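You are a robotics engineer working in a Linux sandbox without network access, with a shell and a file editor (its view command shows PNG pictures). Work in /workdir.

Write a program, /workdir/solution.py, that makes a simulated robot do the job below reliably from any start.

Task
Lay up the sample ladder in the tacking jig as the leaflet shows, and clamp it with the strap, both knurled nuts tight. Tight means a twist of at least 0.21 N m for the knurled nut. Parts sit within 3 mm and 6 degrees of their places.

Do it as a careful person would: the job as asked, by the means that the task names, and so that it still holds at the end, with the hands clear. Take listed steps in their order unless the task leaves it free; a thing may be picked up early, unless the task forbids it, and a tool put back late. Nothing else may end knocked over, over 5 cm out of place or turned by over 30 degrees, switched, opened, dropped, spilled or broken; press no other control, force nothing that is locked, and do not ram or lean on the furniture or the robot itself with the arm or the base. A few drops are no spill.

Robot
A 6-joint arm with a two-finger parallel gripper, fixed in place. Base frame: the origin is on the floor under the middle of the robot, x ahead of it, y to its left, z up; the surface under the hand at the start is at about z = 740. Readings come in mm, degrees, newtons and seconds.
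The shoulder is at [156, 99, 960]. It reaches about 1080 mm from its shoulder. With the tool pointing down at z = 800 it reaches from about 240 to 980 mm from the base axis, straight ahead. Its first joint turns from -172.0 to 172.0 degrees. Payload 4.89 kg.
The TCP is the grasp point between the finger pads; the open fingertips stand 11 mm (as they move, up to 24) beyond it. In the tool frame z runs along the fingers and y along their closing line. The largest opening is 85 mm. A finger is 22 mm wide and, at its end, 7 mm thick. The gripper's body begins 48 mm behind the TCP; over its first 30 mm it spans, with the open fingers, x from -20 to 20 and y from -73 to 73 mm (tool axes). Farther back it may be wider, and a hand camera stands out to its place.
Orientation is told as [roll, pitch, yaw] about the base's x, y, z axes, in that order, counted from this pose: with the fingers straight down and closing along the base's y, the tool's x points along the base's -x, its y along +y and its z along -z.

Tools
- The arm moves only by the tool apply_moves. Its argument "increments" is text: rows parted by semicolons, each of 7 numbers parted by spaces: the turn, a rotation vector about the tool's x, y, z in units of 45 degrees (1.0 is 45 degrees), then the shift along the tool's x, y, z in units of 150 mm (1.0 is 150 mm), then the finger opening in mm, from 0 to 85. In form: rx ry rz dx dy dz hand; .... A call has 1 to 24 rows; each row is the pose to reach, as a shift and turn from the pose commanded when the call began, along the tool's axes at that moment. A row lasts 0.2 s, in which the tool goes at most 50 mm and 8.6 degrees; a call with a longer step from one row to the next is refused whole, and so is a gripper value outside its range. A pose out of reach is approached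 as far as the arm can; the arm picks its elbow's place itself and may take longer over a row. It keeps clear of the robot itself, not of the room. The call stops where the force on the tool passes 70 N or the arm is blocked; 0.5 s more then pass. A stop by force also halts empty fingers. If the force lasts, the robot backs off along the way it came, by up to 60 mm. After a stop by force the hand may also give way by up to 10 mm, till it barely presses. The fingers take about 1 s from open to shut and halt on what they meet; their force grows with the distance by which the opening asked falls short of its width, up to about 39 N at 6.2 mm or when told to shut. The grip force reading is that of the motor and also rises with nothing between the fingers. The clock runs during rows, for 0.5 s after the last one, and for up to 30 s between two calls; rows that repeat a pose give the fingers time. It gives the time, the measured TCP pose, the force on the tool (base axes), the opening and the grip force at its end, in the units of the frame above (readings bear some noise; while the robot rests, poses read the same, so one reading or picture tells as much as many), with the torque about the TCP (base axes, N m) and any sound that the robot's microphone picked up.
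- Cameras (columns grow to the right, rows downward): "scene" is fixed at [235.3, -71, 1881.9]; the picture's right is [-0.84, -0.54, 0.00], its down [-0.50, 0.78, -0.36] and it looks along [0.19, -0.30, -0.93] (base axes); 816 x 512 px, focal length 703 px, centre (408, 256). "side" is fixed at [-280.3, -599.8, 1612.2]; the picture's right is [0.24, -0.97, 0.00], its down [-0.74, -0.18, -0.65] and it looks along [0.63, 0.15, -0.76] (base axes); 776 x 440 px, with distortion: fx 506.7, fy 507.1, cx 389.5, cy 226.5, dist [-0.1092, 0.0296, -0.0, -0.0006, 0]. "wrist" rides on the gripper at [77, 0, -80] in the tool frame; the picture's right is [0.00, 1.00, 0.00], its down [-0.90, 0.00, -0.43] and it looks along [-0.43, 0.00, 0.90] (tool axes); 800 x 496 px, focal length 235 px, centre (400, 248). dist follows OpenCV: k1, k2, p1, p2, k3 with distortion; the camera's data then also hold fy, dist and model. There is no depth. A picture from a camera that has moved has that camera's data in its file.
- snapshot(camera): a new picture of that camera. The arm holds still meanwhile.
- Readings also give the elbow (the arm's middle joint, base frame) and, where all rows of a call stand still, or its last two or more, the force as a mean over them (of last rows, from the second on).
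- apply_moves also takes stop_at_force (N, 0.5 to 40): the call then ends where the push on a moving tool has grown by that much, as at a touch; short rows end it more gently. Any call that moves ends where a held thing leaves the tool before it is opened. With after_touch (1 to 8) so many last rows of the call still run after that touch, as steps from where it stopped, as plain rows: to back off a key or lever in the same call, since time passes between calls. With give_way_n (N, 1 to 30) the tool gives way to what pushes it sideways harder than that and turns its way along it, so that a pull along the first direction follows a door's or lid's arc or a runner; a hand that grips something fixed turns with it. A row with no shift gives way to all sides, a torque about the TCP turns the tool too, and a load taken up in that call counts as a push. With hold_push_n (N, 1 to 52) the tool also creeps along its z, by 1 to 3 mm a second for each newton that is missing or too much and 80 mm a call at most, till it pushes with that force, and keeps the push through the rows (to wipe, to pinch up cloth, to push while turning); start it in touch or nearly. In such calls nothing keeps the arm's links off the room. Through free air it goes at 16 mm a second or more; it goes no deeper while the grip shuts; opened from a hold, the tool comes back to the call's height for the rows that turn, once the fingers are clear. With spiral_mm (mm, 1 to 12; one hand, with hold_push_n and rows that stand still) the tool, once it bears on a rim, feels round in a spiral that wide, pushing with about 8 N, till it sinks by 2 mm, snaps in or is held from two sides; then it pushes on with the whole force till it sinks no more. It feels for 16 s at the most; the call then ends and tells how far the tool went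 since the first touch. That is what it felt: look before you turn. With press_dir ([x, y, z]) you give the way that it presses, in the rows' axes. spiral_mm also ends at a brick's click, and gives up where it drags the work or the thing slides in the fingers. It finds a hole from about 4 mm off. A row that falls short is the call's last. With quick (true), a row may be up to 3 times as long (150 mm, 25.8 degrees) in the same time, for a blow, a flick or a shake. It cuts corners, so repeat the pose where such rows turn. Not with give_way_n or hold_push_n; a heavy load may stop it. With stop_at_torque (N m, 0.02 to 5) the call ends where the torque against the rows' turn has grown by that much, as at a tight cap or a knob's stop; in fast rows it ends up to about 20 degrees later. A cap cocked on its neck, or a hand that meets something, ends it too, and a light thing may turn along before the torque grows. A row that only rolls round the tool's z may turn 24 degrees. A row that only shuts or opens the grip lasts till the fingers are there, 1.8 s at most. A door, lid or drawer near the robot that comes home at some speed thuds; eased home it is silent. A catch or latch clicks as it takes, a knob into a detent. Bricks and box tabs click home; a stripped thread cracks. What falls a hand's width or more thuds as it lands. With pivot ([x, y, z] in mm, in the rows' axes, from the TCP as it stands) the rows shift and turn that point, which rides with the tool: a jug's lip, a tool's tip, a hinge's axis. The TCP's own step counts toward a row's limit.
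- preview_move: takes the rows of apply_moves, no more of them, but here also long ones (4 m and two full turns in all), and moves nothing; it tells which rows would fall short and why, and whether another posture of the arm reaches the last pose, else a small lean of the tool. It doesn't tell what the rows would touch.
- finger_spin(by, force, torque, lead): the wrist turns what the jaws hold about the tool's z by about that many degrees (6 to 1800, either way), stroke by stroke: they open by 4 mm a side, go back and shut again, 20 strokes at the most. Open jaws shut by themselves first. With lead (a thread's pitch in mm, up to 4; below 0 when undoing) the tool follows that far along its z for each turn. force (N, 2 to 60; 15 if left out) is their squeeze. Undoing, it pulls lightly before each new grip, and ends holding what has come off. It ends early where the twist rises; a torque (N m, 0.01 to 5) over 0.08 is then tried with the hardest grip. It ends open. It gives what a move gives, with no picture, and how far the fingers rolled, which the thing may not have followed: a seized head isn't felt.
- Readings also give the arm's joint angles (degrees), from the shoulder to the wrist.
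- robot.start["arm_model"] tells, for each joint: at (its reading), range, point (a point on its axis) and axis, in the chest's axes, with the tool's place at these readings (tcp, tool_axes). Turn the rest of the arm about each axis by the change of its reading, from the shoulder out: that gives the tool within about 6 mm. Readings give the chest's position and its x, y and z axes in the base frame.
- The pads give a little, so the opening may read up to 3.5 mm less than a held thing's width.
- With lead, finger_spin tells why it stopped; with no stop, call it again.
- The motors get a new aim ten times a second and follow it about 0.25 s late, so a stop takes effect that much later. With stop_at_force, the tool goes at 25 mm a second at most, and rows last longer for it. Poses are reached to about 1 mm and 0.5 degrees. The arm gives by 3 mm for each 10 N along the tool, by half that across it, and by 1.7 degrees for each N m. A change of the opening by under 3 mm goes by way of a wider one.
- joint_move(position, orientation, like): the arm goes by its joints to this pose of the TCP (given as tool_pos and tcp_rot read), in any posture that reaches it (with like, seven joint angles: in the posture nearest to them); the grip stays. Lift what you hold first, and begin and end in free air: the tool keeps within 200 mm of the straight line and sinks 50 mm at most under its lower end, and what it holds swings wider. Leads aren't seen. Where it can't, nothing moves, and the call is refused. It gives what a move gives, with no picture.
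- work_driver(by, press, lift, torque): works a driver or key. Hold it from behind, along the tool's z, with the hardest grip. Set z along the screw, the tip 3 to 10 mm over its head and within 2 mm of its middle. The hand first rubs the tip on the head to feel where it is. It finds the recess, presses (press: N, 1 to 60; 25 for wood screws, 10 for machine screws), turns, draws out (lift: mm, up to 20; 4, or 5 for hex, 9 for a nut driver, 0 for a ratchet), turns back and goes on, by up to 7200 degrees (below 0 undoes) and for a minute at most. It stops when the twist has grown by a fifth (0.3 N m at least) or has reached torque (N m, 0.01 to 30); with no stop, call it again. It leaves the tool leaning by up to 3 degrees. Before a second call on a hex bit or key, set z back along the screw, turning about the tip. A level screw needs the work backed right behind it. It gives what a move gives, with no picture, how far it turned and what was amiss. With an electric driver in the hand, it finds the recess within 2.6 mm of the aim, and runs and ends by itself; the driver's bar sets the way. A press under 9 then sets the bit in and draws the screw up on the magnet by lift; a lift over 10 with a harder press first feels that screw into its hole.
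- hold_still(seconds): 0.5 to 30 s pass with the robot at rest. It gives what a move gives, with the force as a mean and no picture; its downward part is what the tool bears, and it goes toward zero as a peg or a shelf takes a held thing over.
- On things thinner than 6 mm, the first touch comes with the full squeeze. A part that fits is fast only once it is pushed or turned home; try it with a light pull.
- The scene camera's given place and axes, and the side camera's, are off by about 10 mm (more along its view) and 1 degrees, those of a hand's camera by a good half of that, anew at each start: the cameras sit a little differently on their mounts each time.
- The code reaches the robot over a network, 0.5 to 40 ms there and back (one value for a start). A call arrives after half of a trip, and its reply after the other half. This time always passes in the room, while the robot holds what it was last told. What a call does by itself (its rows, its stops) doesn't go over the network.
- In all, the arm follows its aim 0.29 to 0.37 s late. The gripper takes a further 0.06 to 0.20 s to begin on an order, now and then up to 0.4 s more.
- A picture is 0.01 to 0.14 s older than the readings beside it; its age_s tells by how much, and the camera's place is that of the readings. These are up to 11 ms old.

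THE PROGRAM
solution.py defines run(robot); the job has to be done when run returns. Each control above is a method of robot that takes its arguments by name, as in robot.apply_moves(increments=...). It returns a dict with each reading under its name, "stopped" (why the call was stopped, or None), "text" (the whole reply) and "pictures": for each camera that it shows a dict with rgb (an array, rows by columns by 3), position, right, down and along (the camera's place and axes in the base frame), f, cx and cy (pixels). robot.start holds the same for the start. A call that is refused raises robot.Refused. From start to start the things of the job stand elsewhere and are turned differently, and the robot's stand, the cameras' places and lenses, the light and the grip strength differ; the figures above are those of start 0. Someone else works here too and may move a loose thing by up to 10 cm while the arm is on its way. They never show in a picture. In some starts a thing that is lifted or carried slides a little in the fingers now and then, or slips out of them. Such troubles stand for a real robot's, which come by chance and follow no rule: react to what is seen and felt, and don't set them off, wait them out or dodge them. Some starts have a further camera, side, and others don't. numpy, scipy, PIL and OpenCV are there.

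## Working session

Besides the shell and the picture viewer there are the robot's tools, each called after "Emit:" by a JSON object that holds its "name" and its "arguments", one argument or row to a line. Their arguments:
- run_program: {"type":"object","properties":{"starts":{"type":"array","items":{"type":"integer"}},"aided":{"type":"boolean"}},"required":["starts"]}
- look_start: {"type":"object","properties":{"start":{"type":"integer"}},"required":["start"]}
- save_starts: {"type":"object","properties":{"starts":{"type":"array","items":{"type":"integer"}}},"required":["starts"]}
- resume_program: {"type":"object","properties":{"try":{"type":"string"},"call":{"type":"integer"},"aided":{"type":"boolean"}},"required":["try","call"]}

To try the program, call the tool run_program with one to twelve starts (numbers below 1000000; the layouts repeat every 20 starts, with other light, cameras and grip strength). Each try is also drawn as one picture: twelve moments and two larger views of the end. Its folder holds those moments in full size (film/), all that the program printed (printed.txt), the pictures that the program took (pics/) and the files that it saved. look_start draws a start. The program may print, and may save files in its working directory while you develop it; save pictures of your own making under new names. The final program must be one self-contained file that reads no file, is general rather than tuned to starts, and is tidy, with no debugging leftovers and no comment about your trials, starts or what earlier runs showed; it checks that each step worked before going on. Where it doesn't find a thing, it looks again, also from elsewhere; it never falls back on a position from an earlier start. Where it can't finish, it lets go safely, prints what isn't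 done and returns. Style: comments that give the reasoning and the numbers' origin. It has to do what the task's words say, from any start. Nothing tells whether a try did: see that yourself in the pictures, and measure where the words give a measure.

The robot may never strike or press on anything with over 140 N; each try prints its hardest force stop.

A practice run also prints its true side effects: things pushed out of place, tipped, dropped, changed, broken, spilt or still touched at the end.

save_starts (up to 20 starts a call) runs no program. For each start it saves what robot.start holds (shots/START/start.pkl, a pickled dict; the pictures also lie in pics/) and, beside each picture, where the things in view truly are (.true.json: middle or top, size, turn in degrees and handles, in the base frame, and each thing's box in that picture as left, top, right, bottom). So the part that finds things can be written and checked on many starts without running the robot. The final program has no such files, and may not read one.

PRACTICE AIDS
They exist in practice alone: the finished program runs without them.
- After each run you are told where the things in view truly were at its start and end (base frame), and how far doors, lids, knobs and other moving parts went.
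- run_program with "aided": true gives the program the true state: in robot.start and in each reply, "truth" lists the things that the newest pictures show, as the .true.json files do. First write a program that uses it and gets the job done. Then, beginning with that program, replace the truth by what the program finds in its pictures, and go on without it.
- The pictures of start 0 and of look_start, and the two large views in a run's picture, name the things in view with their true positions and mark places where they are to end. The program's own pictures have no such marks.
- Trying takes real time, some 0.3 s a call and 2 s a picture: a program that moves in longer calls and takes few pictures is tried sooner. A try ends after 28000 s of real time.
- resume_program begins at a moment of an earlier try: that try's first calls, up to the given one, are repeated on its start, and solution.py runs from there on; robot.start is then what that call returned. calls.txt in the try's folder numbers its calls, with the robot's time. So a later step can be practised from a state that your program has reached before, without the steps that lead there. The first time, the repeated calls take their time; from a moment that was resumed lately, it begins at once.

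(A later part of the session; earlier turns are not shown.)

```bash
cd /workdir; cat > tri0.py <<'E'
import json,numpy as np,cv2
def ray(c,p):
    K=np.array([[c['f'],0,c['cx']],[0,c.get('fy',c['f']),c['cy']],[0,0,1]])
    q=cv2.undistortPoints(np.array([[p]],float),K,np.array(c.get('dist',[0]*5),float))[0,0]
    d=q[0]*np.array(c['right'])+q[1]*np.array(c['down'])+np.array(c['along'])
    return np.array(c['position']),d/np.linalg.norm(d)
def tri(rs):
    A=sum(np.eye(3)-np.outer(d,d) for o,d in rs);b=sum((np.eye(3)-np.outer(d,d))@o for o,d in rs)
    return np.linalg.solve(A,b)
def atz(c,p,z):
    o,d=ray(c,p);return o+d*(z-o[2])/d[2]
sc,sd,w=[json.load(open(f'shots/0/pics/000_{n}.json')) for n in('scene','side','wrist')]
B=np.array([[-1,-1,0],[1,-1,0],[0,0,2**.5]])/2**.5
for n,P in [('BR',tri([ray(sc,(492,134)),ray(sd,(527,235))])),('TL',tri([ray(sc,(222,15)),ray(sd,(477,29))])),('BL',atz(sd,(428,144),740)),
 ('jigFL',atz(w,(462,224),752)),('jigBR',atz(w,(158,120),752)),('jigFL',atz(sc,(264,375),752)),('jigFR',atz(sc,(531,319),752))]:
    print(n,P.round(),(B@P).round())
E
python3 tri0.py
```

```text
BR [ 472. -724.  759.] [178. 846. 759.]
TL [ 872. -534. 1012.] [-239.  994. 1012.]
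BL [ 746. -455.  740.] [-206.  849.  740.]
jigFL [ 566. -136.  752.] [-304.  497.  752.]
jigBR [ 404. -604.  752.] [141. 713. 752.]
jigFL [ 555. -138.  752.] [-295.  490.  752.]
jigFR [ 238. -454.  752.] [152. 489. 752.]
```

```bash
cd /workdir; cat > lib0.py <<'E'
import numpy as np, cv2, pickle, time
from scipy.spatial.transform import Rotation as Rot
R0=np.diag([-1.,1,-1])
B=np.array([[-1,-1,0],[1,-1,0],[0,0,2**.5]])/2**.5   # base -> bench
def W(u,v,z): return B.T@np.array([u,v,z],float)
def rot(rpy): return Rot.from_euler('xyz',rpy,degrees=True).as_matrix()@R0
def rpy(R): return Rot.from_matrix(R@R0.T).as_euler('xyz',degrees=True)
def down(yaw,pitch=0,roll=0): return rot([roll,pitch,yaw])
class Arm:
    def __init__(s,robot):
        s.r=robot; s.last=robot.start; s.g=min(85,s.last['grip_width']); s.sync()
    def sync(s): s.cp=s.p.copy(); s.cR=s.R.copy()
    @property
    def p(s): return np.array(s.last['tool_pos'],float)
    @property
    def R(s): return rot(s.last['tcp_rot'])
    def move(s,p=None,R=None,g=None,step=45,astep=8,hold=0,verbose=False,**kw):
        p=s.cp if p is None else np.array(p,float); R=s.cR if R is None else R
        if g is not None: s.g=g
        while True:
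            d=s.cR.T@(p-s.cp); w=np.degrees(Rot.from_matrix(s.cR.T@R).as_rotvec())
            n=max(1,int(np.ceil(max(np.linalg.norm(d)/step,np.linalg.norm(w)/astep))))
            m=min(n,24-hold)
            fs=[(i+1)/n for i in range(m)]
            if m==n: fs+=[1]*hold
            rows=';'.join(' '.join('%.6f'%x for x in [*(w*f/45),*(d*f/150),s.g]) for f in fs)
            s.last=s.r.apply_moves(increments=rows,**kw)
            s.cp=s.cp+s.cR@d*fs[-1]; s.cR=s.cR@Rot.from_rotvec(np.radians(w*fs[-1])).as_matrix()
            if verbose: print(s.last['text'])
            if s.last['stopped']:
                print('STOPPED',s.last['stopped'],s.p,s.last['ft_force']); s.sync(); return False
            if m==n:
                print('t',s.last['time_s'],'err',(s.p-s.cp).round(2),np.degrees(Rot.from_matrix(s.R@s.cR.T).as_rotvec()).round(2),'F',s.last['ft_force'],'g',s.last['grip_width'],s.last['gripper_force'],s.last['joint angles'],list(s.last.get('pictures',{})))
                return True
    def snap(s,name,cam='wrist'):
        r=s.r.snapshot(camera=cam); c=r['pictures'][cam]
        c=dict(c); c['tool_pos']=r.get('tool_pos',s.last['tool_pos']); c['tcp_rot']=r.get('tcp_rot',s.last['tcp_rot']); c['truth']=r.get('truth'); c['grip']=s.last['grip_width']
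        pickle.dump(c,open(name+'.pkl','wb'))
        return c
E
cat > e1.py <<'E'
def run(robot):
    a=Arm(robot)
    print(robot.start.get('truth'))
    J=np.array([-77,602])
    a.move(W(J[0],J[1]+30,950),down(-45),hold=2,verbose=True)
    print(robot.snapshot(camera='wrist')['text'])
    a.snap('over')
    for i,u in enumerate([-200,-70,70,200]):
        a.move(W(J[0]+u,J[1]+50,830),down(-45),hold=2); a.snap('jig%d'%i)
    a.move(W(J[0]+335,J[1]+150,830),down(-45),hold=2); a.snap('board')
    a.move(W(J[0]+335,J[1],830),down(-45),hold=2); a.snap('bars')
    a.move(W(J[0]-340,J[1]+30,870),down(-45),hold=2); a.snap('rack')
    a.move(W(J[0],J[1]+30,1000),down(-45))
    a.move(W(J[0],J[1]+30,1000),down(-135))
    a.move(W(J[0],J[1]+30,1000),down(-225))
    n=np.array([0,-.88,.47]); up=np.array([0,.47,.88]); C=np.array([-25,915,880])
    R=down(135,55)
    a.move(W(*(C+n*150)),R,hold=2); a.snap('leaf')
    k=0
    for h in (20,-70):
        for u in (-140,-45,45,140):
            a.move(W(*(C+n*40+up*h+[u,0,0])),R,hold=2); a.snap('leaf%d'%k); k+=1
    a.move(W(*(C+n*150)),R,hold=2)
E
cat lib0.py e1.py > solution.py
```

```text
(no output)
```

Emit:
{"name": "run_program", "arguments": {
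  "starts": [0],
  "aided": true
}}

```text
start 0: the program ran to its end; ended at 44 s after 39 calls; force stops 0; side effects: none; picture: runs/002_start0/film.png
truly, at the start (base frame, mm): thick curved bar middle [759.0, -153.0, 765.0], turned -45.0 degrees; thin curved bar middle [723.0, -189.0, 764.0], turned -45.0 degrees; long end bar middle [172.0, -549.0, 764.0], turned -135.0 degrees; short cross bar middle [126.0, -508.0, 764.0], turned -135.0 degrees; short cross bar middle [146.0, -532.0, 764.0], turned -135.0 degrees; short cross bar middle [194.0, -571.0, 764.0], turned -135.0 degrees; short cross bar middle [214.0, -595.0, 764.0], turned -135.0 degrees; short cross bar middle [256.0, -641.0, 764.0], turned -135.0 degrees; short cross bar middle [282.0, -659.0, 764.0], turned -135.0 degrees; long end bar middle [236.0, -617.0, 764.0], turned -135.0 degrees; stop pin middle [263.0, -815.0, 763.0], turned -82.0 degrees; stop pin middle [576.0, -566.0, 763.0], turned -11.0 degrees; stop pin middle [513.0, -567.0, 763.0], turned 21.0 degrees; stop pin middle [119.0, -669.0, 763.0], turned 140.0 degrees; hold-down strap middle [798.0, -114.0, 763.0], turned -45.0 degrees; clamp washer middle [370.0, -650.0, 759.0], turned -135.0 degrees
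truly, at the end (base frame, mm): thick curved bar middle [759.0, -153.0, 765.0], turned -45.0 degrees; thin curved bar middle [723.0, -189.0, 764.0], turned -45.0 degrees; long end bar middle [172.0, -549.0, 764.0], turned -135.0 degrees; short cross bar middle [126.0, -508.0, 764.0], turned -135.0 degrees; short cross bar middle [146.0, -532.0, 764.0], turned -135.0 degrees; short cross bar middle [194.0, -571.0, 764.0], turned -135.0 degrees; short cross bar middle [214.0, -595.0, 764.0], turned -135.0 degrees; short cross bar middle [256.0, -641.0, 764.0], turned -135.0 degrees; short cross bar middle [282.0, -659.0, 764.0], turned -135.0 degrees; long end bar middle [236.0, -617.0, 764.0], turned -135.0 degrees; stop pin middle [263.0, -815.0, 763.0], turned -82.0 degrees; stop pin middle [576.0, -566.0, 763.0], turned -11.0 degrees; stop pin middle [513.0, -567.0, 763.0], turned 21.0 degrees; stop pin middle [119.0, -669.0, 763.0], turned 140.0 degrees; hold-down strap middle [798.0, -114.0, 763.0], turned -45.0 degrees; clamp washer middle [370.0, -650.0, 759.0], turned -135.0 degrees
9.9, 9.0] []
t 6.2 err [-1.98 -0.21  0.3 ] [ 0.   -0.28  0.1 ] F [0.1, -0.6, 0.3] g 85.1 0.0 [-48.0, 29.2, 0.0, 102.2, 131.6, 89.8, -3.1] []
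t 8.0 err [-1.38  1.98  0.4 ] [-0.07 -0.21  0.1 ] F [0.8, -0.3, 0.3] g 85.1 0.1 [-61.1, 28.2, 0.0, 103.8, 132.2, 89.8, -16.2] []
t 9.6 err [-0.96  0.61  0.9 ] [ 0.   -0.28  0.1 ] F [-0.3, 0.0, 0.1] g 85.1 0.1 [-72.6, 30.6, 0.0, 99.6, 130.3, 89.8, -27.7] []
t 11.5 err [-0.91 -0.32 -0.3 ] [-0.07 -0.21  0.1 ] F [-0.1, 0.3, 0.3] g 85.1 0.0 [-78.1, 46.8, 0.0, 70.5, 117.3, 89.8, -33.2] []
t 13.3 err [ 0.36 -0.79 -0.4 ] [-0.07 -0.21  0.1 ] F [-0.5, -0.1, 0.5] g 85.1 0.0 [-85.5, 31.3, 0.0, 98.7, 130.0, 89.7, -40.6] []
t 17.6 err [ 0.04 -0.17 -0.2 ] [-0.07 -0.21  0.1 ] F [-0.9, 0.0, -0.4] g 85.1 0.0 [-23.7, 35.2, 0.0, 84.8, 120.2, 90.0, 21.2] []
t 20.2 err [-0.84  0.44 -0.3 ] [ 0.   -0.28  0.1 ] F [0.4, 0.6, -0.9] g 85.1 0.0 [-54.9, 14.1, 0.0, 95.4, 109.7, 89.8, -10.0] []
t 23.2 err [ 0.26 -0.56  0.  ] [-0.21  0.07  0.  ] F [0.0, -0.4, 0.3] g 85.1 0.1 [-54.7, 14.4, 0.0, 94.9, 109.4, 90.2, 80.3] []
t 26.2 err [-0.24 -0.06  0.3 ] [-0.   -0.14 -0.4 ] F [-0.1, 0.1, 0.2] g 85.1 0.1 [-54.8, 14.3, 0.0, 95.1, 109.5, 89.8, 170.5] []
t 28.6 err [-0.64  0.39  0.5 ] [ 0.07  0.07 -0.2 ] F [0.2, -0.7, -0.8] g 85.1 0.0 [-61.1, 32.3, 0.0, 110.1, 196.2, 77.0, 170.7] []
t 30.0 err [-55.33  -8.21  10.5 ] [-0.68  0.79  1.23] F [0.9, 0.5, -0.9] g 85.1 0.1 [-50.4, 42.1, 0.0, 95.8, 192.7, 85.3, 175.4] []
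t 31.6 err [-53.96  -9.74  13.  ] [-0.68  0.79  1.33] F [-0.3, -0.5, 0.2] g 85.1 0.2 [-59.3, 41.4, 0.0, 96.5, 191.9, 77.8, 170.0] []
t 33.2 err [-53.12 -10.4   15.9 ] [-0.68  0.79  1.33] F [-0.7, 0.1, -0.9] g 85.1 0.1 [-67.3, 41.8, 0.0, 94.7, 189.2, 71.4, 165.0] []
t 34.9 err [-53.04 -13.12  16.6 ] [-0.68  0.79  1.33] F [0.0, 0.0, -0.5] g 85.1 0.0 [-75.2, 43.8, 0.0, 90.1, 184.6, 65.3, 159.8] []
t 37.3 err [-55.32 -12.22  11.8 ] [-0.68  0.79  1.33] F [0.2, -0.6, 0.5] g 85.1 0.1 [-51.1, 47.5, 0.0, 102.9, 205.1, 84.5, 174.8] []
t 39.0 err [-55.95 -11.15  14.9 ] [-0.68  0.79  1.33] F [0.5, -0.1, -0.9] g 85.1 0.0 [-60.7, 46.5, 0.0, 104.1, 204.4, 76.8, 169.2] []
t 40.6 err [-55.51 -12.81  16.  ] [-0.68  0.79  1.33] F [-0.2, 0.4, -0.2] g 85.1 0.1 [-69.3, 46.9, 0.0, 102.4, 201.5, 69.9, 163.8] []
t 42.3 err [-54.63 -15.73  15.6 ] [-0.68  0.79  1.33] F [-0.4, 0.4, -0.5] g 85.1 0.1 [-77.4, 48.6, 0.0, 97.6, 196.2, 63.5, 158.2] []
t 44.3 err [-57.34 -13.21  13.1 ] [-0.72  0.82  1.24] F [0.1, -0.2, 0.6] g 85.1 0.0 [-67.8, 28.1, 0.0, 114.6, 195.2, 71.1, 164.8] []
```

```bash
cd /workdir; ls runs/002_start0 runs/002_start0/pics; head -c 7000 runs/002_start0/printed.txt | tail -c 4500; cat runs/002_start0/calls.txt | cut -c1-200 | head -30
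```

```text
runs/002_start0:
bars.pkl
board.pkl
calls.txt
film
film.png
jig0.pkl
jig1.pkl
jig2.pkl
jig3.pkl
leaf.pkl
leaf0.pkl
leaf1.pkl
leaf2.pkl
leaf3.pkl
leaf4.pkl
leaf5.pkl
leaf6.pkl
leaf7.pkl
over.pkl
pics
printed.txt
rack.pkl
solution.py

runs/002_start0/pics:
000_scene.json
000_scene.png
000_side.json
000_side.png
000_wrist.json
000_wrist.png
002_wrist.json
002_wrist.png
003_wrist.json
003_wrist.png
005_wrist.json
005_wrist.png
008_wrist.json
008_wrist.png
010_wrist.json
010_wrist.png
012_wrist.json
012_wrist.png
015_wrist.json
015_wrist.png
017_wrist.json
017_wrist.png
020_wrist.json
020_wrist.png
027_wrist.json
027_wrist.png
029_wrist.json
029_wrist.png
031_wrist.json
031_wrist.png
033_wrist.json
033_wrist.png
036_wrist.json
036_wrist.png
038_wrist.json
038_wrist.png
040_wrist.json
040_wrist.png
043_wrist.json
043_wrist.png
045_wrist.json
045_wrist.png
foot_top_z': [760.0, 768.0]}, {'name': 'short cross bar', 'centre': [256.0, -641.0, 764.0], 'size': [150.0, 8.0, 8.0], 'yaw': -135.0, 'tilt': 0, 'foot_top_z': [760.0, 768.0]}, {'name': 'short cross bar', 'centre': [282.0, -659.0, 764.0], 'size': [150.0, 8.0, 8.0], 'yaw': -135.0, 'tilt': 0, 'foot_top_z': [760.0, 768.0]}, {'name': 'long end bar', 'centre': [236.0, -617.0, 764.0], 'size': [180.0, 8.0, 8.0], 'yaw': -135.0, 'tilt': 0, 'foot_top_z': [760.0, 768.0]}, {'name': 'stop pin', 'centre': [263.0, -815.0, 763.0], 'size': [16.0, 16.0, 47.0], 'yaw': -82.0, 'tilt': 0, 'foot_top_z': [740.0, 787.0]}, {'name': 'stop pin', 'centre': [576.0, -566.0, 763.0], 'size': [16.0, 16.0, 47.0], 'yaw': -11.0, 'tilt': 0, 'foot_top_z': [740.0, 787.0]}, {'name': 'stop pin', 'centre': [513.0, -567.0, 763.0], 'size': [16.0, 16.0, 47.0], 'yaw': 21.0, 'tilt': 0, 'foot_top_z': [740.0, 787.0]}, {'name': 'stop pin', 'centre': [119.0, -669.0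, 763.0], 'size': [16.0, 16.0, 47.0], 'yaw': 140.0, 'tilt': 0, 'foot_top_z': [740.0, 787.0]}, {'name': 'hold-down strap', 'centre': [798.0, -114.0, 763.0], 'size': [420.0, 24.0, 10.0], 'yaw': -45.0, 'tilt': 0, 'foot_top_z': [758.0, 768.0]}, {'name': 'clamp washer', 'centre': [370.0, -650.0, 759.0], 'size': [23.0, 23.0, 4.0], 'yaw': -135.0, 'tilt': 0, 'foot_top_z': [757.0, 761.0]}]
time_s: 2.2
tool_pos: [499.3, -392.9, 948.7]
tcp_rot: [0.1, -0.2, -44.9]
ft_force: [-0.6, -0.1, 1.0]
mean force: [0.31, -0.33, -0.43]
moment: [0.0, 0.0, 0.0]
grip_width: 85.1
gripper_force: 0.0
joint angles: [-55.0, 16.8, 0.0, 99.9, 116.9, 89.8, -10.1]
elbow: [133.6, -97.4, 1366.4]
joints allow a turn about the tool's z of: [180.0, -160.0]
chest position: [0.0, -0.1, 960.0]
chest axes: [[1.0, 0.0, 0.0], [0.0, 1.0, 0.0], [0.0, 0.0, 1.0]]
t 2.2 err [-2.04 -0.46 -1.3 ] [-0.07 -0.21  0.1 ] F [-0.6, -0.1, 1.0] g 85.1 0.0 [-55.0, 16.8, 0.0, 99.9, 116.9, 89.8, -10.1] []
taken
t 4.5 err [-0.   -1.33 -1.  ] [-0.07 -0.21  0.1 ] F [-0.2, 0.2, -0.3] g 85.1 0.0 [-35.9, 33.2, 0.0, 95.4, 128.9, 89.9, 9.0] []
t 6.2 err [-1.98 -0.21  0.3 ] [ 0.   -0.28  0.1 ] F [0.1, -0.6, 0.3] g 85.1 0.0 [-48.0, 29.2, 0.0, 102.2, 131.6, 89.8, -3.1] []
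t 8.0 err [-1.38  1.98  0.4 ] [-0.07 -0.21  0.1 ] F [0.8, -0.3, 0.3] g 85.1 0.1 [-61.1, 28.2, 0.0, 103.8, 132.2, 89.8, -16.2] []
t 9.6 err [-0.96  0.61  0.9 ] [ 0.   -0.28  0.1 ] F [-0.3, 0.0, 0.1] g 85.1 0.1 [-72.6, 30.6, 0.0, 99.6, 130.3, 89.8, -27.7] []
t 11.5 err [-0.91 -0.32 -0.3 ] [-0.07 -0.21  0.1 ] F [-0.1, 0.3, 0.3] g 85.1 0.0 [-78.1, 46.8, 0.0, 70.5, 117.3, 89.8, -33.2] []
t 13.3 err [ 0.36 -0.79 -0.4 ] [-0.07 -0.21  0.1 ] F [-0.5, -0.1, 0.5] g 85.1 0.0 [-85.5, 31.3, 0.0, 98.7, 130.0, 89.7, -40.6] []
t 17.6 err [ 0.04 -0.17 -0.2 ] [-0.07 -0.21  0.1 ] F [-0.9, 0.0, -0.4] g 85.1 0.0 [-23.7, 35.2, 0.0, 84.8, 120.2, 90.0, 21.2] []
t 20.2 err [-0.84  0.44 -0.3 ] [ 0.   -0.28  0.1 ] F [0.4, 0.6, -0.9] g 85.1 0.0 [-54.9, 14.1, 0.0, 95.4, 109.7, 89.8, -10.0] []
t 23.2 err [ 0.26 -0.56  0.  ] [-0.21  0.07  0.  ] F [0.0, -0.4, 0.3] g 85.1 0.1 [-54.7, 14.4, 0.0, 94.9, 109.4, 90.2, 80.3] []
t 26.2 err [-0.24 -0.06  0.3 ] [-0.   -0.14 -0.4 ] F [-0.1, 0.1, 0.2] g 85.1 0.1 [-54.8, 14.3, 0.0, 95.1, 109.5, 89.8, 170.5] []
t 28.6 err [-0.64  0.39  0.5 ] [ 0.07  0.07 -0.2 ] F [0.2, -0.7, -0.8] g 85.1 0.0 [-61.1, 32.3, 0.0, 110.1, 196.2, 77.0, 170.7] []
t 30.0 err [-55.33  -8.21  10.5 ] [-0.68  0.79  1.23] F [0.9, 0.5, -0.9] g 85.1 0.1 [-50.4, 42.1, 0.0, 95.8, 192.7, 85.3, 175.4] []
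t 31.6 err [-53.96  -9.74  13.  ] [-0.68  0.79  1.33] F [-0.3, -0.5, 0.2] g 85.1 0.2 [-59.3, 41.4, 0.0, 96.5, 191.9, 77.8, 170.0] []
t 33.2 err [-53.12 -10.4   15.9 ] [-0.68  0.79  1.33] F [-0.7, 0.1, -0.9] g 85.1 0.1 [-67.3, 41.8, 0.0, 94.7, 189.2, 71.4, 165.0] []
t 34.9 err [-53.04 -13.12  16.6 ] [-0.68  0.79  1.33] F [0.0, 0.0, -0.5] g 85.1 0.0 [-75.2, 43.8, 0.0, 90.1, 184.6, 65.3, 159.8] []
t 37.3 err [-55.32 -12.22  11.8 ] [-0.68  0.79  1.33] F [0.2, -0.6, 0.5] g 85.1 0.1 [-51.1, 47.5, 0.0, 102.9, 205.1, 84.5, 174.8] []
t 39.0 err [-55.95 -11.15  14.9 ] [-0.68  0.79  1.33] F [0.5, -0.1, -0.9] g 85.1 0.0 [-60.7, 46.5, 0.0, 104.1, 204.4, 76.8, 169.2] []
t 40.6 err [-55.51 -12.81  16.  ] [-0.68  0.79  1.33] F [-0.2, 0.4, -0.2] g 85.1 0.1 [-69.3, 46.9, 0.0, 102.4, 201.5, 69.9, 163.8] []
t 42.3 err [-54.63 -15.73  15.6 ] [-0.68  0.79  1.33] F [-0.4, 0.4, -0.5] g 85.1 0.1 [-77.4, 48.6, 0.0, 97.6, 196.2, 63.5, 158.2] []
t 44.3 err [-57.34 -13.21  13.1 ] [-0.72  0.82  1.24] F [0.1, -0.2, 0.6] g 85.1 0.0 [-67.8, 28.1, 0.0, 114.6, 195.2, 71.1, 164.8] []
1 2.2 s apply_moves
2 2.3 s snapshot
3 2.3 s snapshot
4 4.5 s apply_moves
5 4.5 s snapshot
6 6.2 s apply_moves
7 6.2 s snapshot
8 8.0 s apply_moves
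9 8.0 s snapshot
10 9.6 s apply_moves
11 9.7 s snapshot
12 11.5 s apply_moves
13 11.5 s snapshot
14 13.3 s apply_moves
15 13.3 s snapshot
16 17.6 s apply_moves
17 17.6 s snapshot
18 20.2 s apply_moves
19 23.2 s apply_moves
20 26.2 s apply_moves
21 28.6 s apply_moves
22 28.6 s snapshot
23 30.0 s apply_moves
24 30.0 s snapshot
25 31.6 s apply_moves
26 31.6 s snapshot
27 33.2 s apply_moves
28 33.3 s snapshot
29 34.9 s apply_moves
30 34.9 s snapshot
```

View /workdir/runs/002_start0/pics/029_wrist.png

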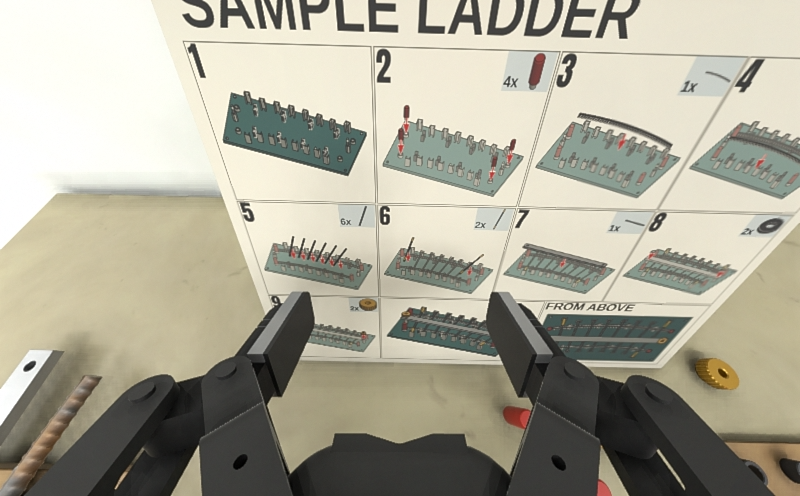

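```bash
cd /workdir; cat > mont.py <<'E'
import sys
from PIL import Image
def mont(out,files,cols=2,crop=None,scale=1):
    ims=[Image.open(f).convert('RGB') if isinstance(f,str) else Image.fromarray(f) for f in files]
    if crop: ims=[i.crop(crop) for i in ims]
    if scale!=1: ims=[i.resize((int(i.size[0]*scale),int(i.size[1]*scale)),Image.BICUBIC) for i in ims]
    W=max(i.size[0] for i in ims);H=max(i.size[1] for i in ims)
    m=Image.new('RGB',(cols*W,-(-len(ims)//cols)*H))
    for j,i in enumerate(ims): m.paste(i,((j%cols)*W,(j//cols)*H))
    m.save(out)
if __name__=='__main__':
    out,cols,crop,scale=sys.argv[1:5]
    mont(out,sys.argv[5:],int(cols),None if crop=='-' else tuple(map(int,crop.split(','))),float(scale))
E
P=runs/002_start0/pics; python3 mont.py pics/a.png 2 0,0,800,400 1 $P/005_wrist.png $P/008_wrist.png $P/012_wrist.png $P/015_wrist.png $P/017_wrist.png $P/020_wrist.png
```

```text
(no output)
```

View /workdir/pics/a.png

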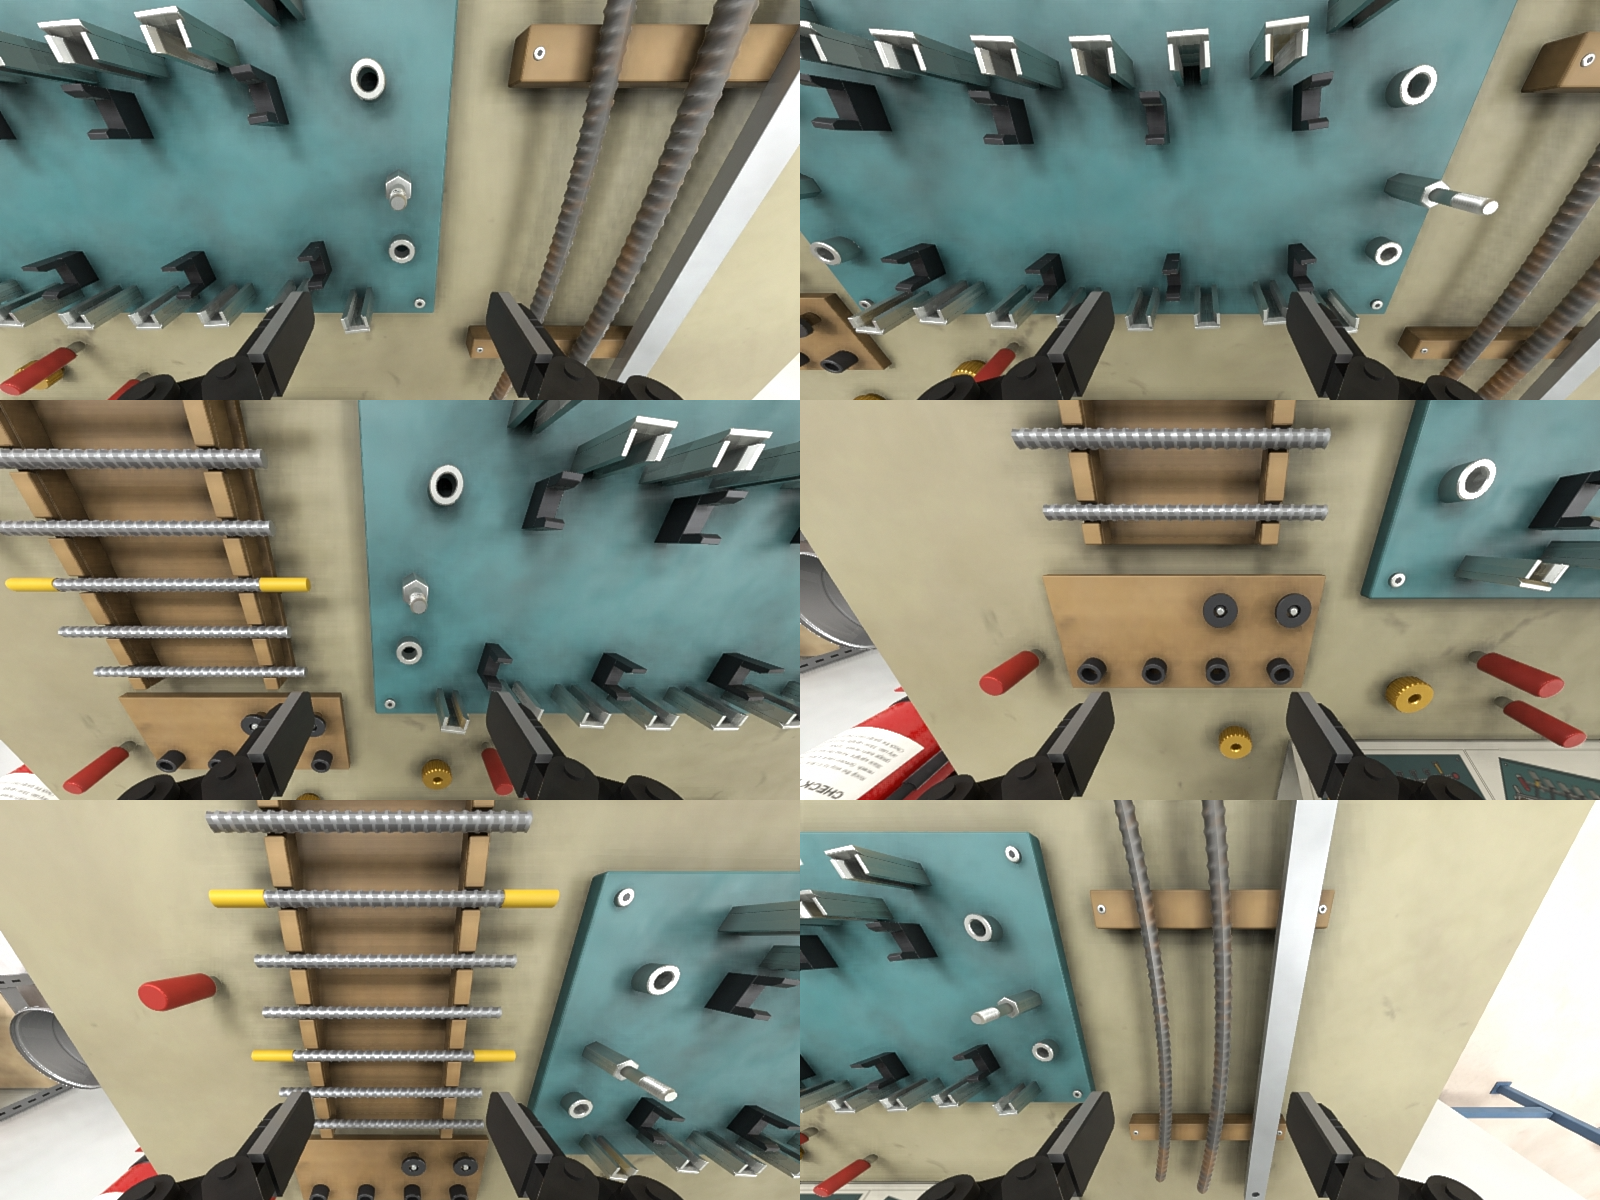

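```bash
cd /workdir; P=runs/002_start0/pics; python3 mont.py pics/a.png 2 130,0,670,310 1.7 $P/031_wrist.png $P/036_wrist.png $P/040_wrist.png $P/043_wrist.png 
```

```text
(no output)
```

View /workdir/pics/a.png

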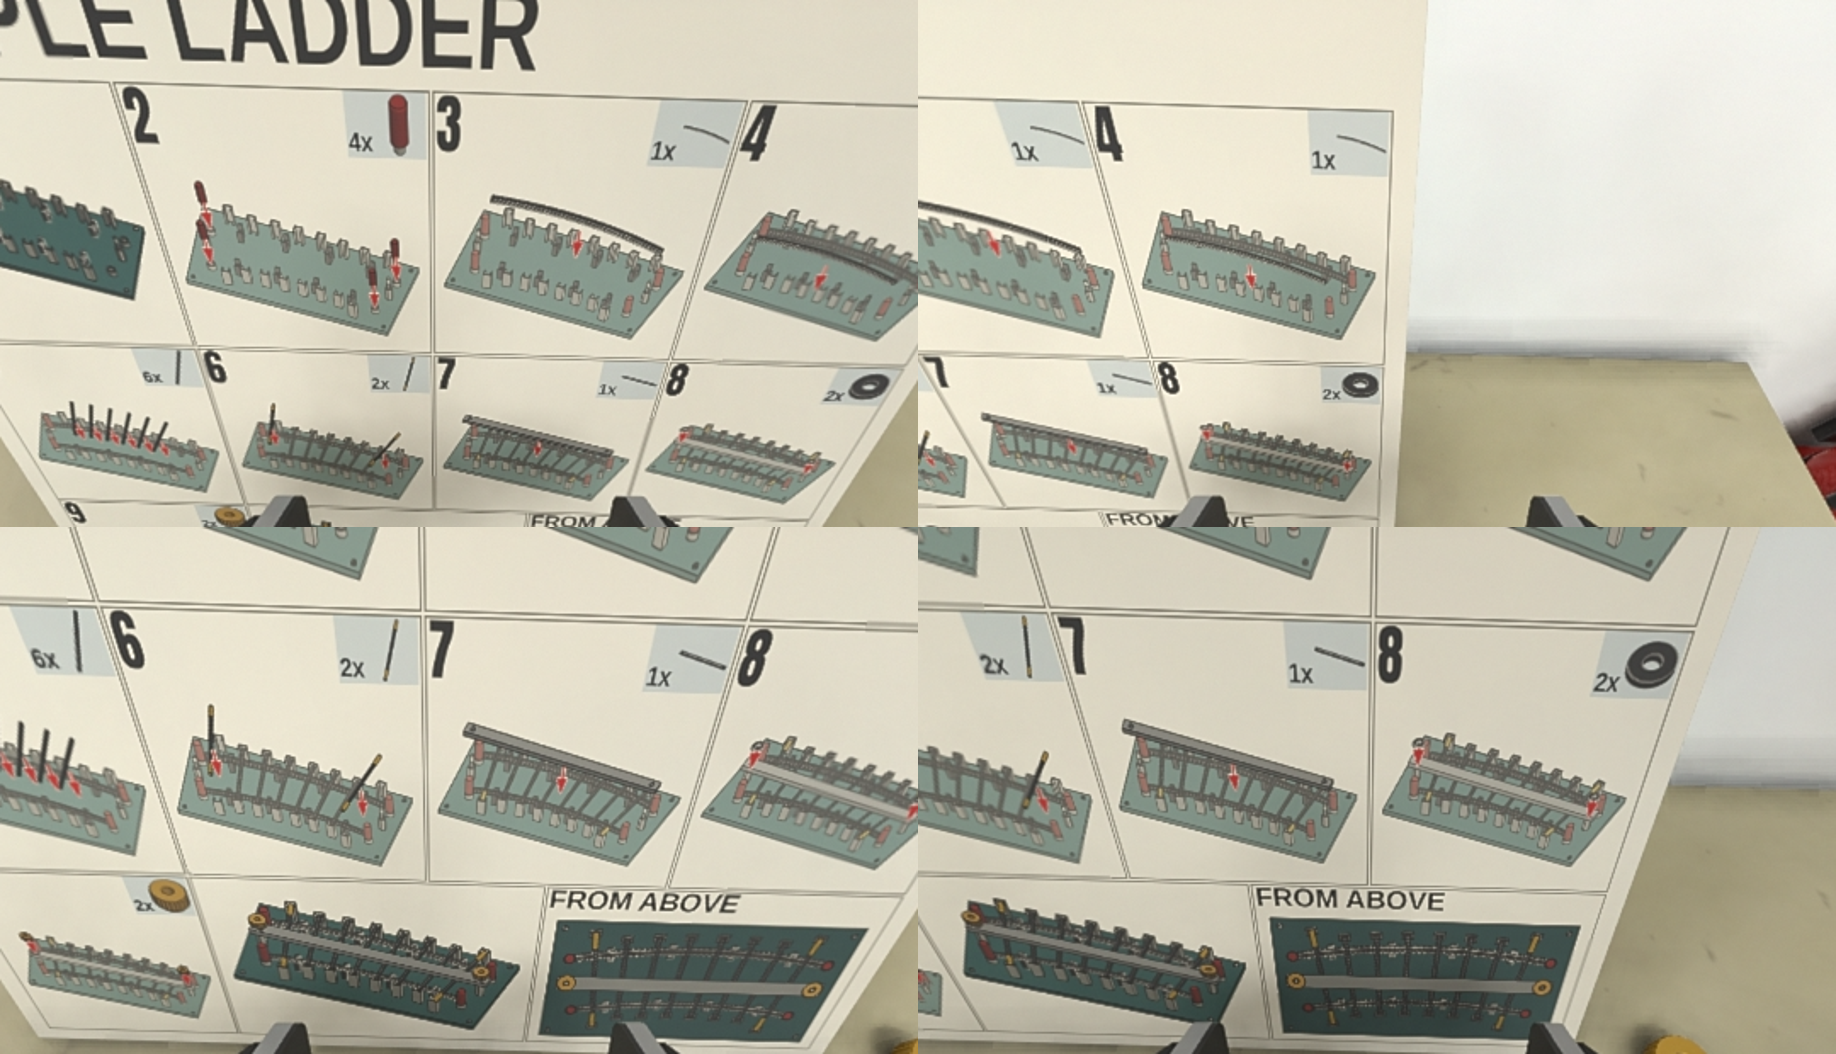

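```bash
cd /workdir; cat > t1.py <<'E'
from lib0 import *
import glob
np.set_printoptions(suppress=True,precision=3,linewidth=200)
def show(n,c,p,r):
    R=rot(r); Rc=np.array([c['right'],c['down'],c['along']]).T
    print(n,R.T@(np.array(c['position'])-p),Rot.from_matrix(R.T@Rc).as_euler('xyz',degrees=True),c['f'],c['cx'],c['cy'],c.get('dist'),c.get('age_s'))
for f in sorted(glob.glob('runs/002_start0/*.pkl')):
    c=pickle.load(open(f,'rb')); show(f[-10:],c,c['tool_pos'],c['tcp_rot'])
print(c.keys())
for s in range(20):
    d=pickle.load(open(f'shots/{s}/start.pkl','rb')); show(s,d['pictures']['wrist'],d['tool_pos'],d['tcp_rot']); c=d['pictures']['scene']; print('      ',c['position'],c['f'],c.get('dist'))
E
python3 t1.py; python3 mont.py pics/a.png 3 - 0.75 shots/{0,1,2,3,4,5,6,7,8,9,10,11}/pics/000_wrist.png
```

```text
0/bars.pkl [ 76.726  -1.21  -80.371] [-25.505   0.071  90.045] 234.7 400.0 248.0 None 0.026
/board.pkl [ 76.727  -1.069 -80.07 ] [-25.486   0.072  90.027] 234.7 400.0 248.0 None 0.048
0/jig0.pkl [ 76.655  -0.998 -80.37 ] [-25.496   0.058  90.025] 234.7 400.0 248.0 None 0.027
0/jig1.pkl [ 76.585  -0.929 -80.272] [-25.493  -0.013  90.046] 234.7 400.0 248.0 None 0.048
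0/jig2.pkl [ 76.727  -0.928 -80.17 ] [-25.491   0.08   90.028] 234.7 400.0 248.0 None 0.026
0/jig3.pkl [ 76.302  -0.929 -80.371] [-25.499  -0.012  90.051] 234.7 400.0 248.0 None 0.037
0/leaf.pkl [ 77.349   0.992 -79.681] [-25.427   0.011  90.064] 234.7 400.0 248.0 None 0.031
/leaf0.pkl [ 77.51    0.539 -79.822] [-25.506   0.083  90.056] 234.7 400.0 248.0 None 0.041
/leaf1.pkl [ 77.295   0.991 -79.941] [-25.516   0.038  90.045] 234.7 400.0 248.0 None 0.028
/leaf2.pkl [ 77.341   0.782 -79.708] [-25.517   0.025  90.027] 234.7 400.0 248.0 None 0.039
/leaf3.pkl [ 77.738   1.215 -79.999] [-25.499   0.058  90.045] 234.7 400.0 248.0 None 0.016
/leaf4.pkl [ 77.577   1.072 -79.709] [-25.503   0.045  90.037] 234.7 400.0 248.0 None 0.029
/leaf5.pkl [ 77.573   1.213 -79.711] [-25.525   0.022  90.022] 234.7 400.0 248.0 None 0.04
/leaf6.pkl [ 77.333   1.065 -79.71 ] [-25.518   0.008  90.04 ] 234.7 400.0 248.0 None 0.027
/leaf7.pkl [ 77.577   1.072 -79.709] [-25.528   0.032  90.055] 234.7 400.0 248.0 None 0.038
0/over.pkl [ 76.302  -0.928 -80.369] [-25.486   0.095  90.081] 234.7 400.0 248.0 None 0.048
0/rack.pkl [ 76.514  -1.14  -80.27 ] [-25.483   0.079  90.053] 234.7 400.0 248.0 None 0.02
dict_keys(['position', 'right', 'down', 'along', 'f', 'cx', 'cy', 'age_s', 'rgb', 'tool_pos', 'tcp_rot', 'truth', 'grip'])
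0 [ 77.841  -1.104 -79.962] [-25.566   0.025  90.087] 234.7 400.0 248.0 None 0.029
       [ 235.3  -71.  1881.9] 703.4 None
1 [ 77.7  -0.6 -80.1] [-25.453   0.064  89.973] 234.7 400.0 248.0 None 0.015
       [ 570.8 -227.4 1935.5] 506.0 None
2 [ 78.199   0.536 -80.4  ] [-25.576  -0.037  90.016] 234.7 400.0 248.0 None 0.021
       [ 120.1 -247.5 1886.4] 540.5 None
3 [ 76.1  -0.7 -80.5] [-25.486   0.093  89.987] 234.7 400.0 248.0 None 0.042
       [ 305.8 -196.1 1898.9] 620.3 None
4 [ 76.7  -1.3 -80.4] [-25.45   -0.086  89.902] 234.7 400.0 248.0 None 0.035
       [ 285.8 -240.5 1917. ] 672.7 None
5 [ 77.2   0.8 -80.4] [-25.55   -0.085  89.932] 234.7 400.0 248.0 None 0.05
       [ 429.8 -151.9 1915.3] 493.3 None
6 [ 76.299   0.733 -80.2  ] [-25.53   -0.018  90.047] 234.7 400.0 248.0 None 0.037
       [ 251.8 -205.3 1894.4] 478.9 None
7 [ 76.1   0.8 -80.3] [-25.363   0.067  90.033] 234.7 400.0 248.0 None 0.04
       [ 250.3  -71.1 2220.4] 703.4 None
8 [ 76.999   0.734 -80.2  ] [-25.463   0.068  90.045] 234.7 400.0 248.0 None 0.039
       [ 545.5 -662.8 2290.9] 636.2 None
9 [ 78.   -0.7 -80.1] [-25.481  -0.033  90.078] 234.7 400.0 248.0 None 0.037
       [ 320.9 -185.3 1945.7] 703.4 None
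10 [ 77.6   1.3 -80.5] [-25.448   0.035  89.971] 234.7 400.0 248.0 None 0.023
       [ 428.5  -41.4 1950.6] 703.4 None
11 [ 77.8  -0.6 -80.4] [-25.509   0.063  90.04 ] 234.7 400.0 248.0 None 0.038
       [ 291.7 -208.8 1898.6] 509.9 None
12 [ 76.1  -0.8 -80.4] [-25.532  -0.022  89.863] 234.7 400.0 248.0 None 0.05
       [  87.4 -263.9 2248. ] 703.4 None
13 [ 76.   -0.3 -80.3] [-25.514   0.098  90.047] 234.7 400.0 248.0 None 0.016
       [ 141.6  -72.2 2203.4] 703.4 None
14 [ 78.    0.5 -79.7] [-25.561  -0.055  89.967] 234.7 400.0 248.0 None 0.024
       [ 312.3 -157.8 1881.4] 580.6 None
15 [ 78.   -0.4 -80.3] [-25.481   0.01   89.992] 234.7 400.0 248.0 None 0.019
       [ 362.2   64.8 1879.5] 662.1 None
16 [ 75.9  -0.3 -80.2] [-25.473  -0.036  89.973] 234.7 400.0 248.0 None 0.026
       [  15.  -298.3 1961.9] 691.9 None
17 [ 75.8  -0.5 -80.2] [-25.443  -0.012  90.024] 234.7 400.0 248.0 None 0.052
       [ 304.5  -94.2 1896.2] 649.4 None
18 [ 77.9     0.136 -80.   ] [-25.425   0.011  90.043] 234.7 400.0 248.0 None 0.039
       [ 461.9  -78.9 1883.9] 555.7 None
19 [ 76.7   0.9 -80.1] [-25.512   0.038  89.995] 234.7 400.0 248.0 None 0.043
       [ 477.9 -105.3 1913.8] 645.8 None
```

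View /workdir/pics/a.png

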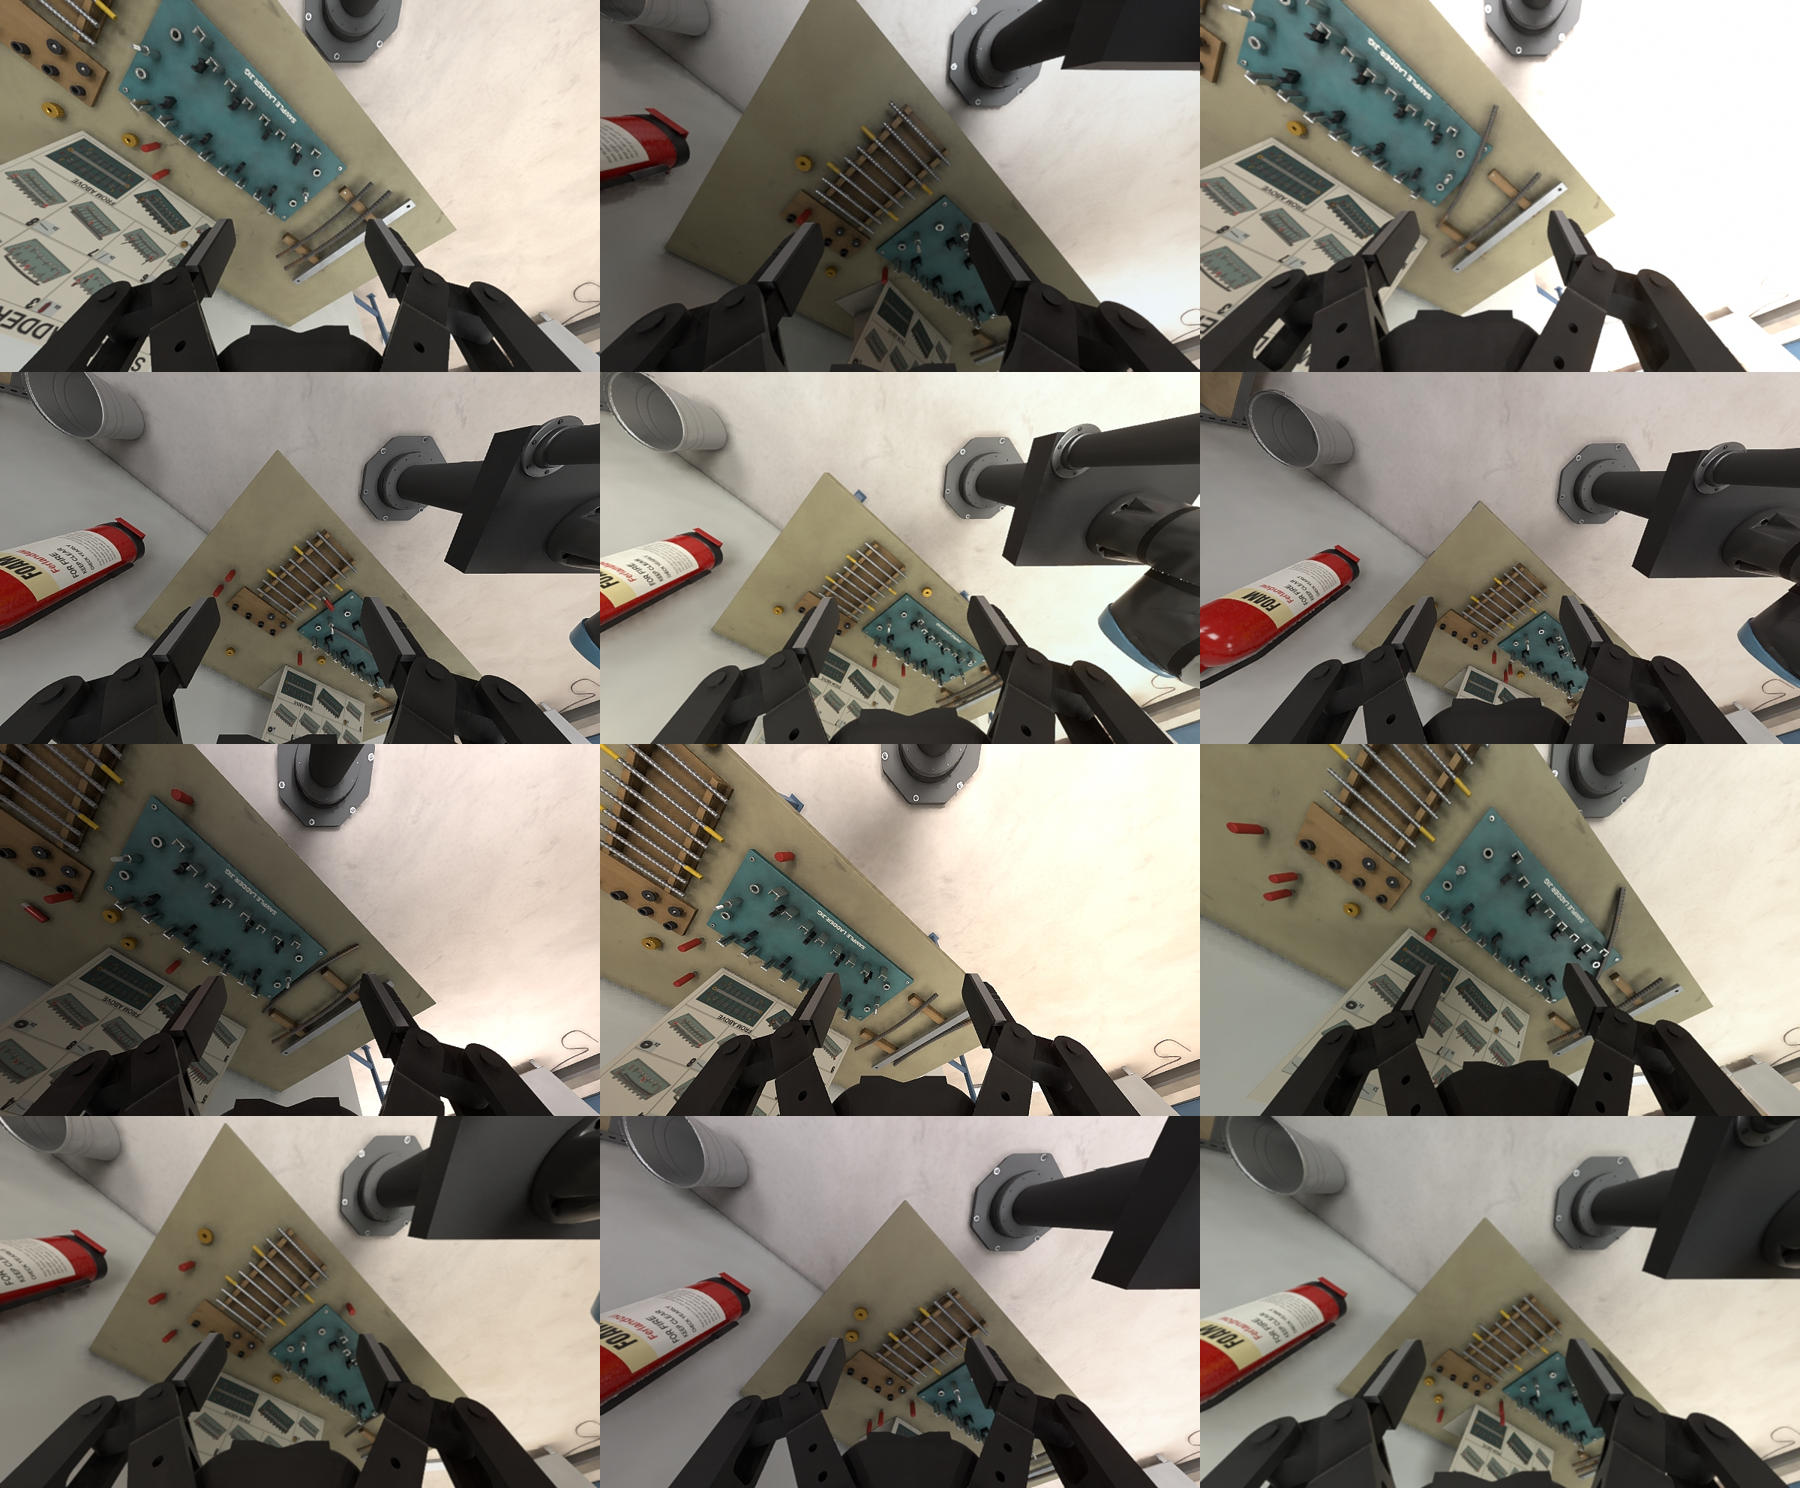

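```bash
cd /workdir; cat > e2.py <<'E'
def run(robot):
    a=Arm(robot)
    st=[t for t in robot.start['truth'] if 'strap' in t['name']][0]
    J=(B@st['centre'])[:2]+[407,-43]
    def go(u,v,z,yaw,pitch=0,roll=0):
        for k in range(3):
            a.move(W(J[0]+u,J[1]+v,z),down(yaw,pitch,roll),hold=1)
            if np.linalg.norm(a.p-a.cp)<6: break
            print(a.last['text']); a.sync()
    a.move([a.p[0],a.p[1],1050])
    go(0,0,1000,-45)
    views=[(0,0,1000,-45),(0,50,900,-45),(-130,60,860,-45),(130,60,860,-45),(130,0,870,-135),(-80,0,870,-135),(0,-50,880,-200),(0,0,900,-90),(-130,0,870,45),(80,0,870,45),(0,-40,880,100),
      (0,0,900,0),(-100,-100,850,-45,-30),(100,-100,850,-45,-30),(340,20,900,-45),(340,230,900,-45),(120,170,900,-45),(-150,170,900,-45),(-330,100,900,-45),(-330,-40,900,-45)]
    for i,v in enumerate(views):
        go(*v); a.snap('v%02d'%i)
    a.snap('scene','scene')
    go(0,0,870,-45)
    T=a.p+[5,5,-10]; R=down(-45)
    for rep in range(2):
      T=T+[-20,13,0]
      a.move(T,R,hold=1)
      for k in range(4):
        print('   residual',(a.p-T).round(2),np.degrees(Rot.from_matrix(a.R@R.T).as_rotvec()).round(2))
        a.move(a.cp+T-a.p,R@a.R.T@a.cR,hold=0)
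    for k in range(8):
        a.move(a.cp+[.3,0,0]); print('     ',a.p)
    for k in range(10):
        a.move(a.cp+[-.3,0,0]); print('     ',a.p)
    for k in range(4):
        a.move(a.cp+[0,0,-3]); print('     ',a.p)
    for k in range(3):
        a.last=robot.hold_still(seconds=1); print(a.p,a.last['tcp_rot'],a.last['ft_force'],a.last.get('mean force'),a.last['moment'])
E
cat lib0.py e2.py > solution.py
```

```text
(no output)
```

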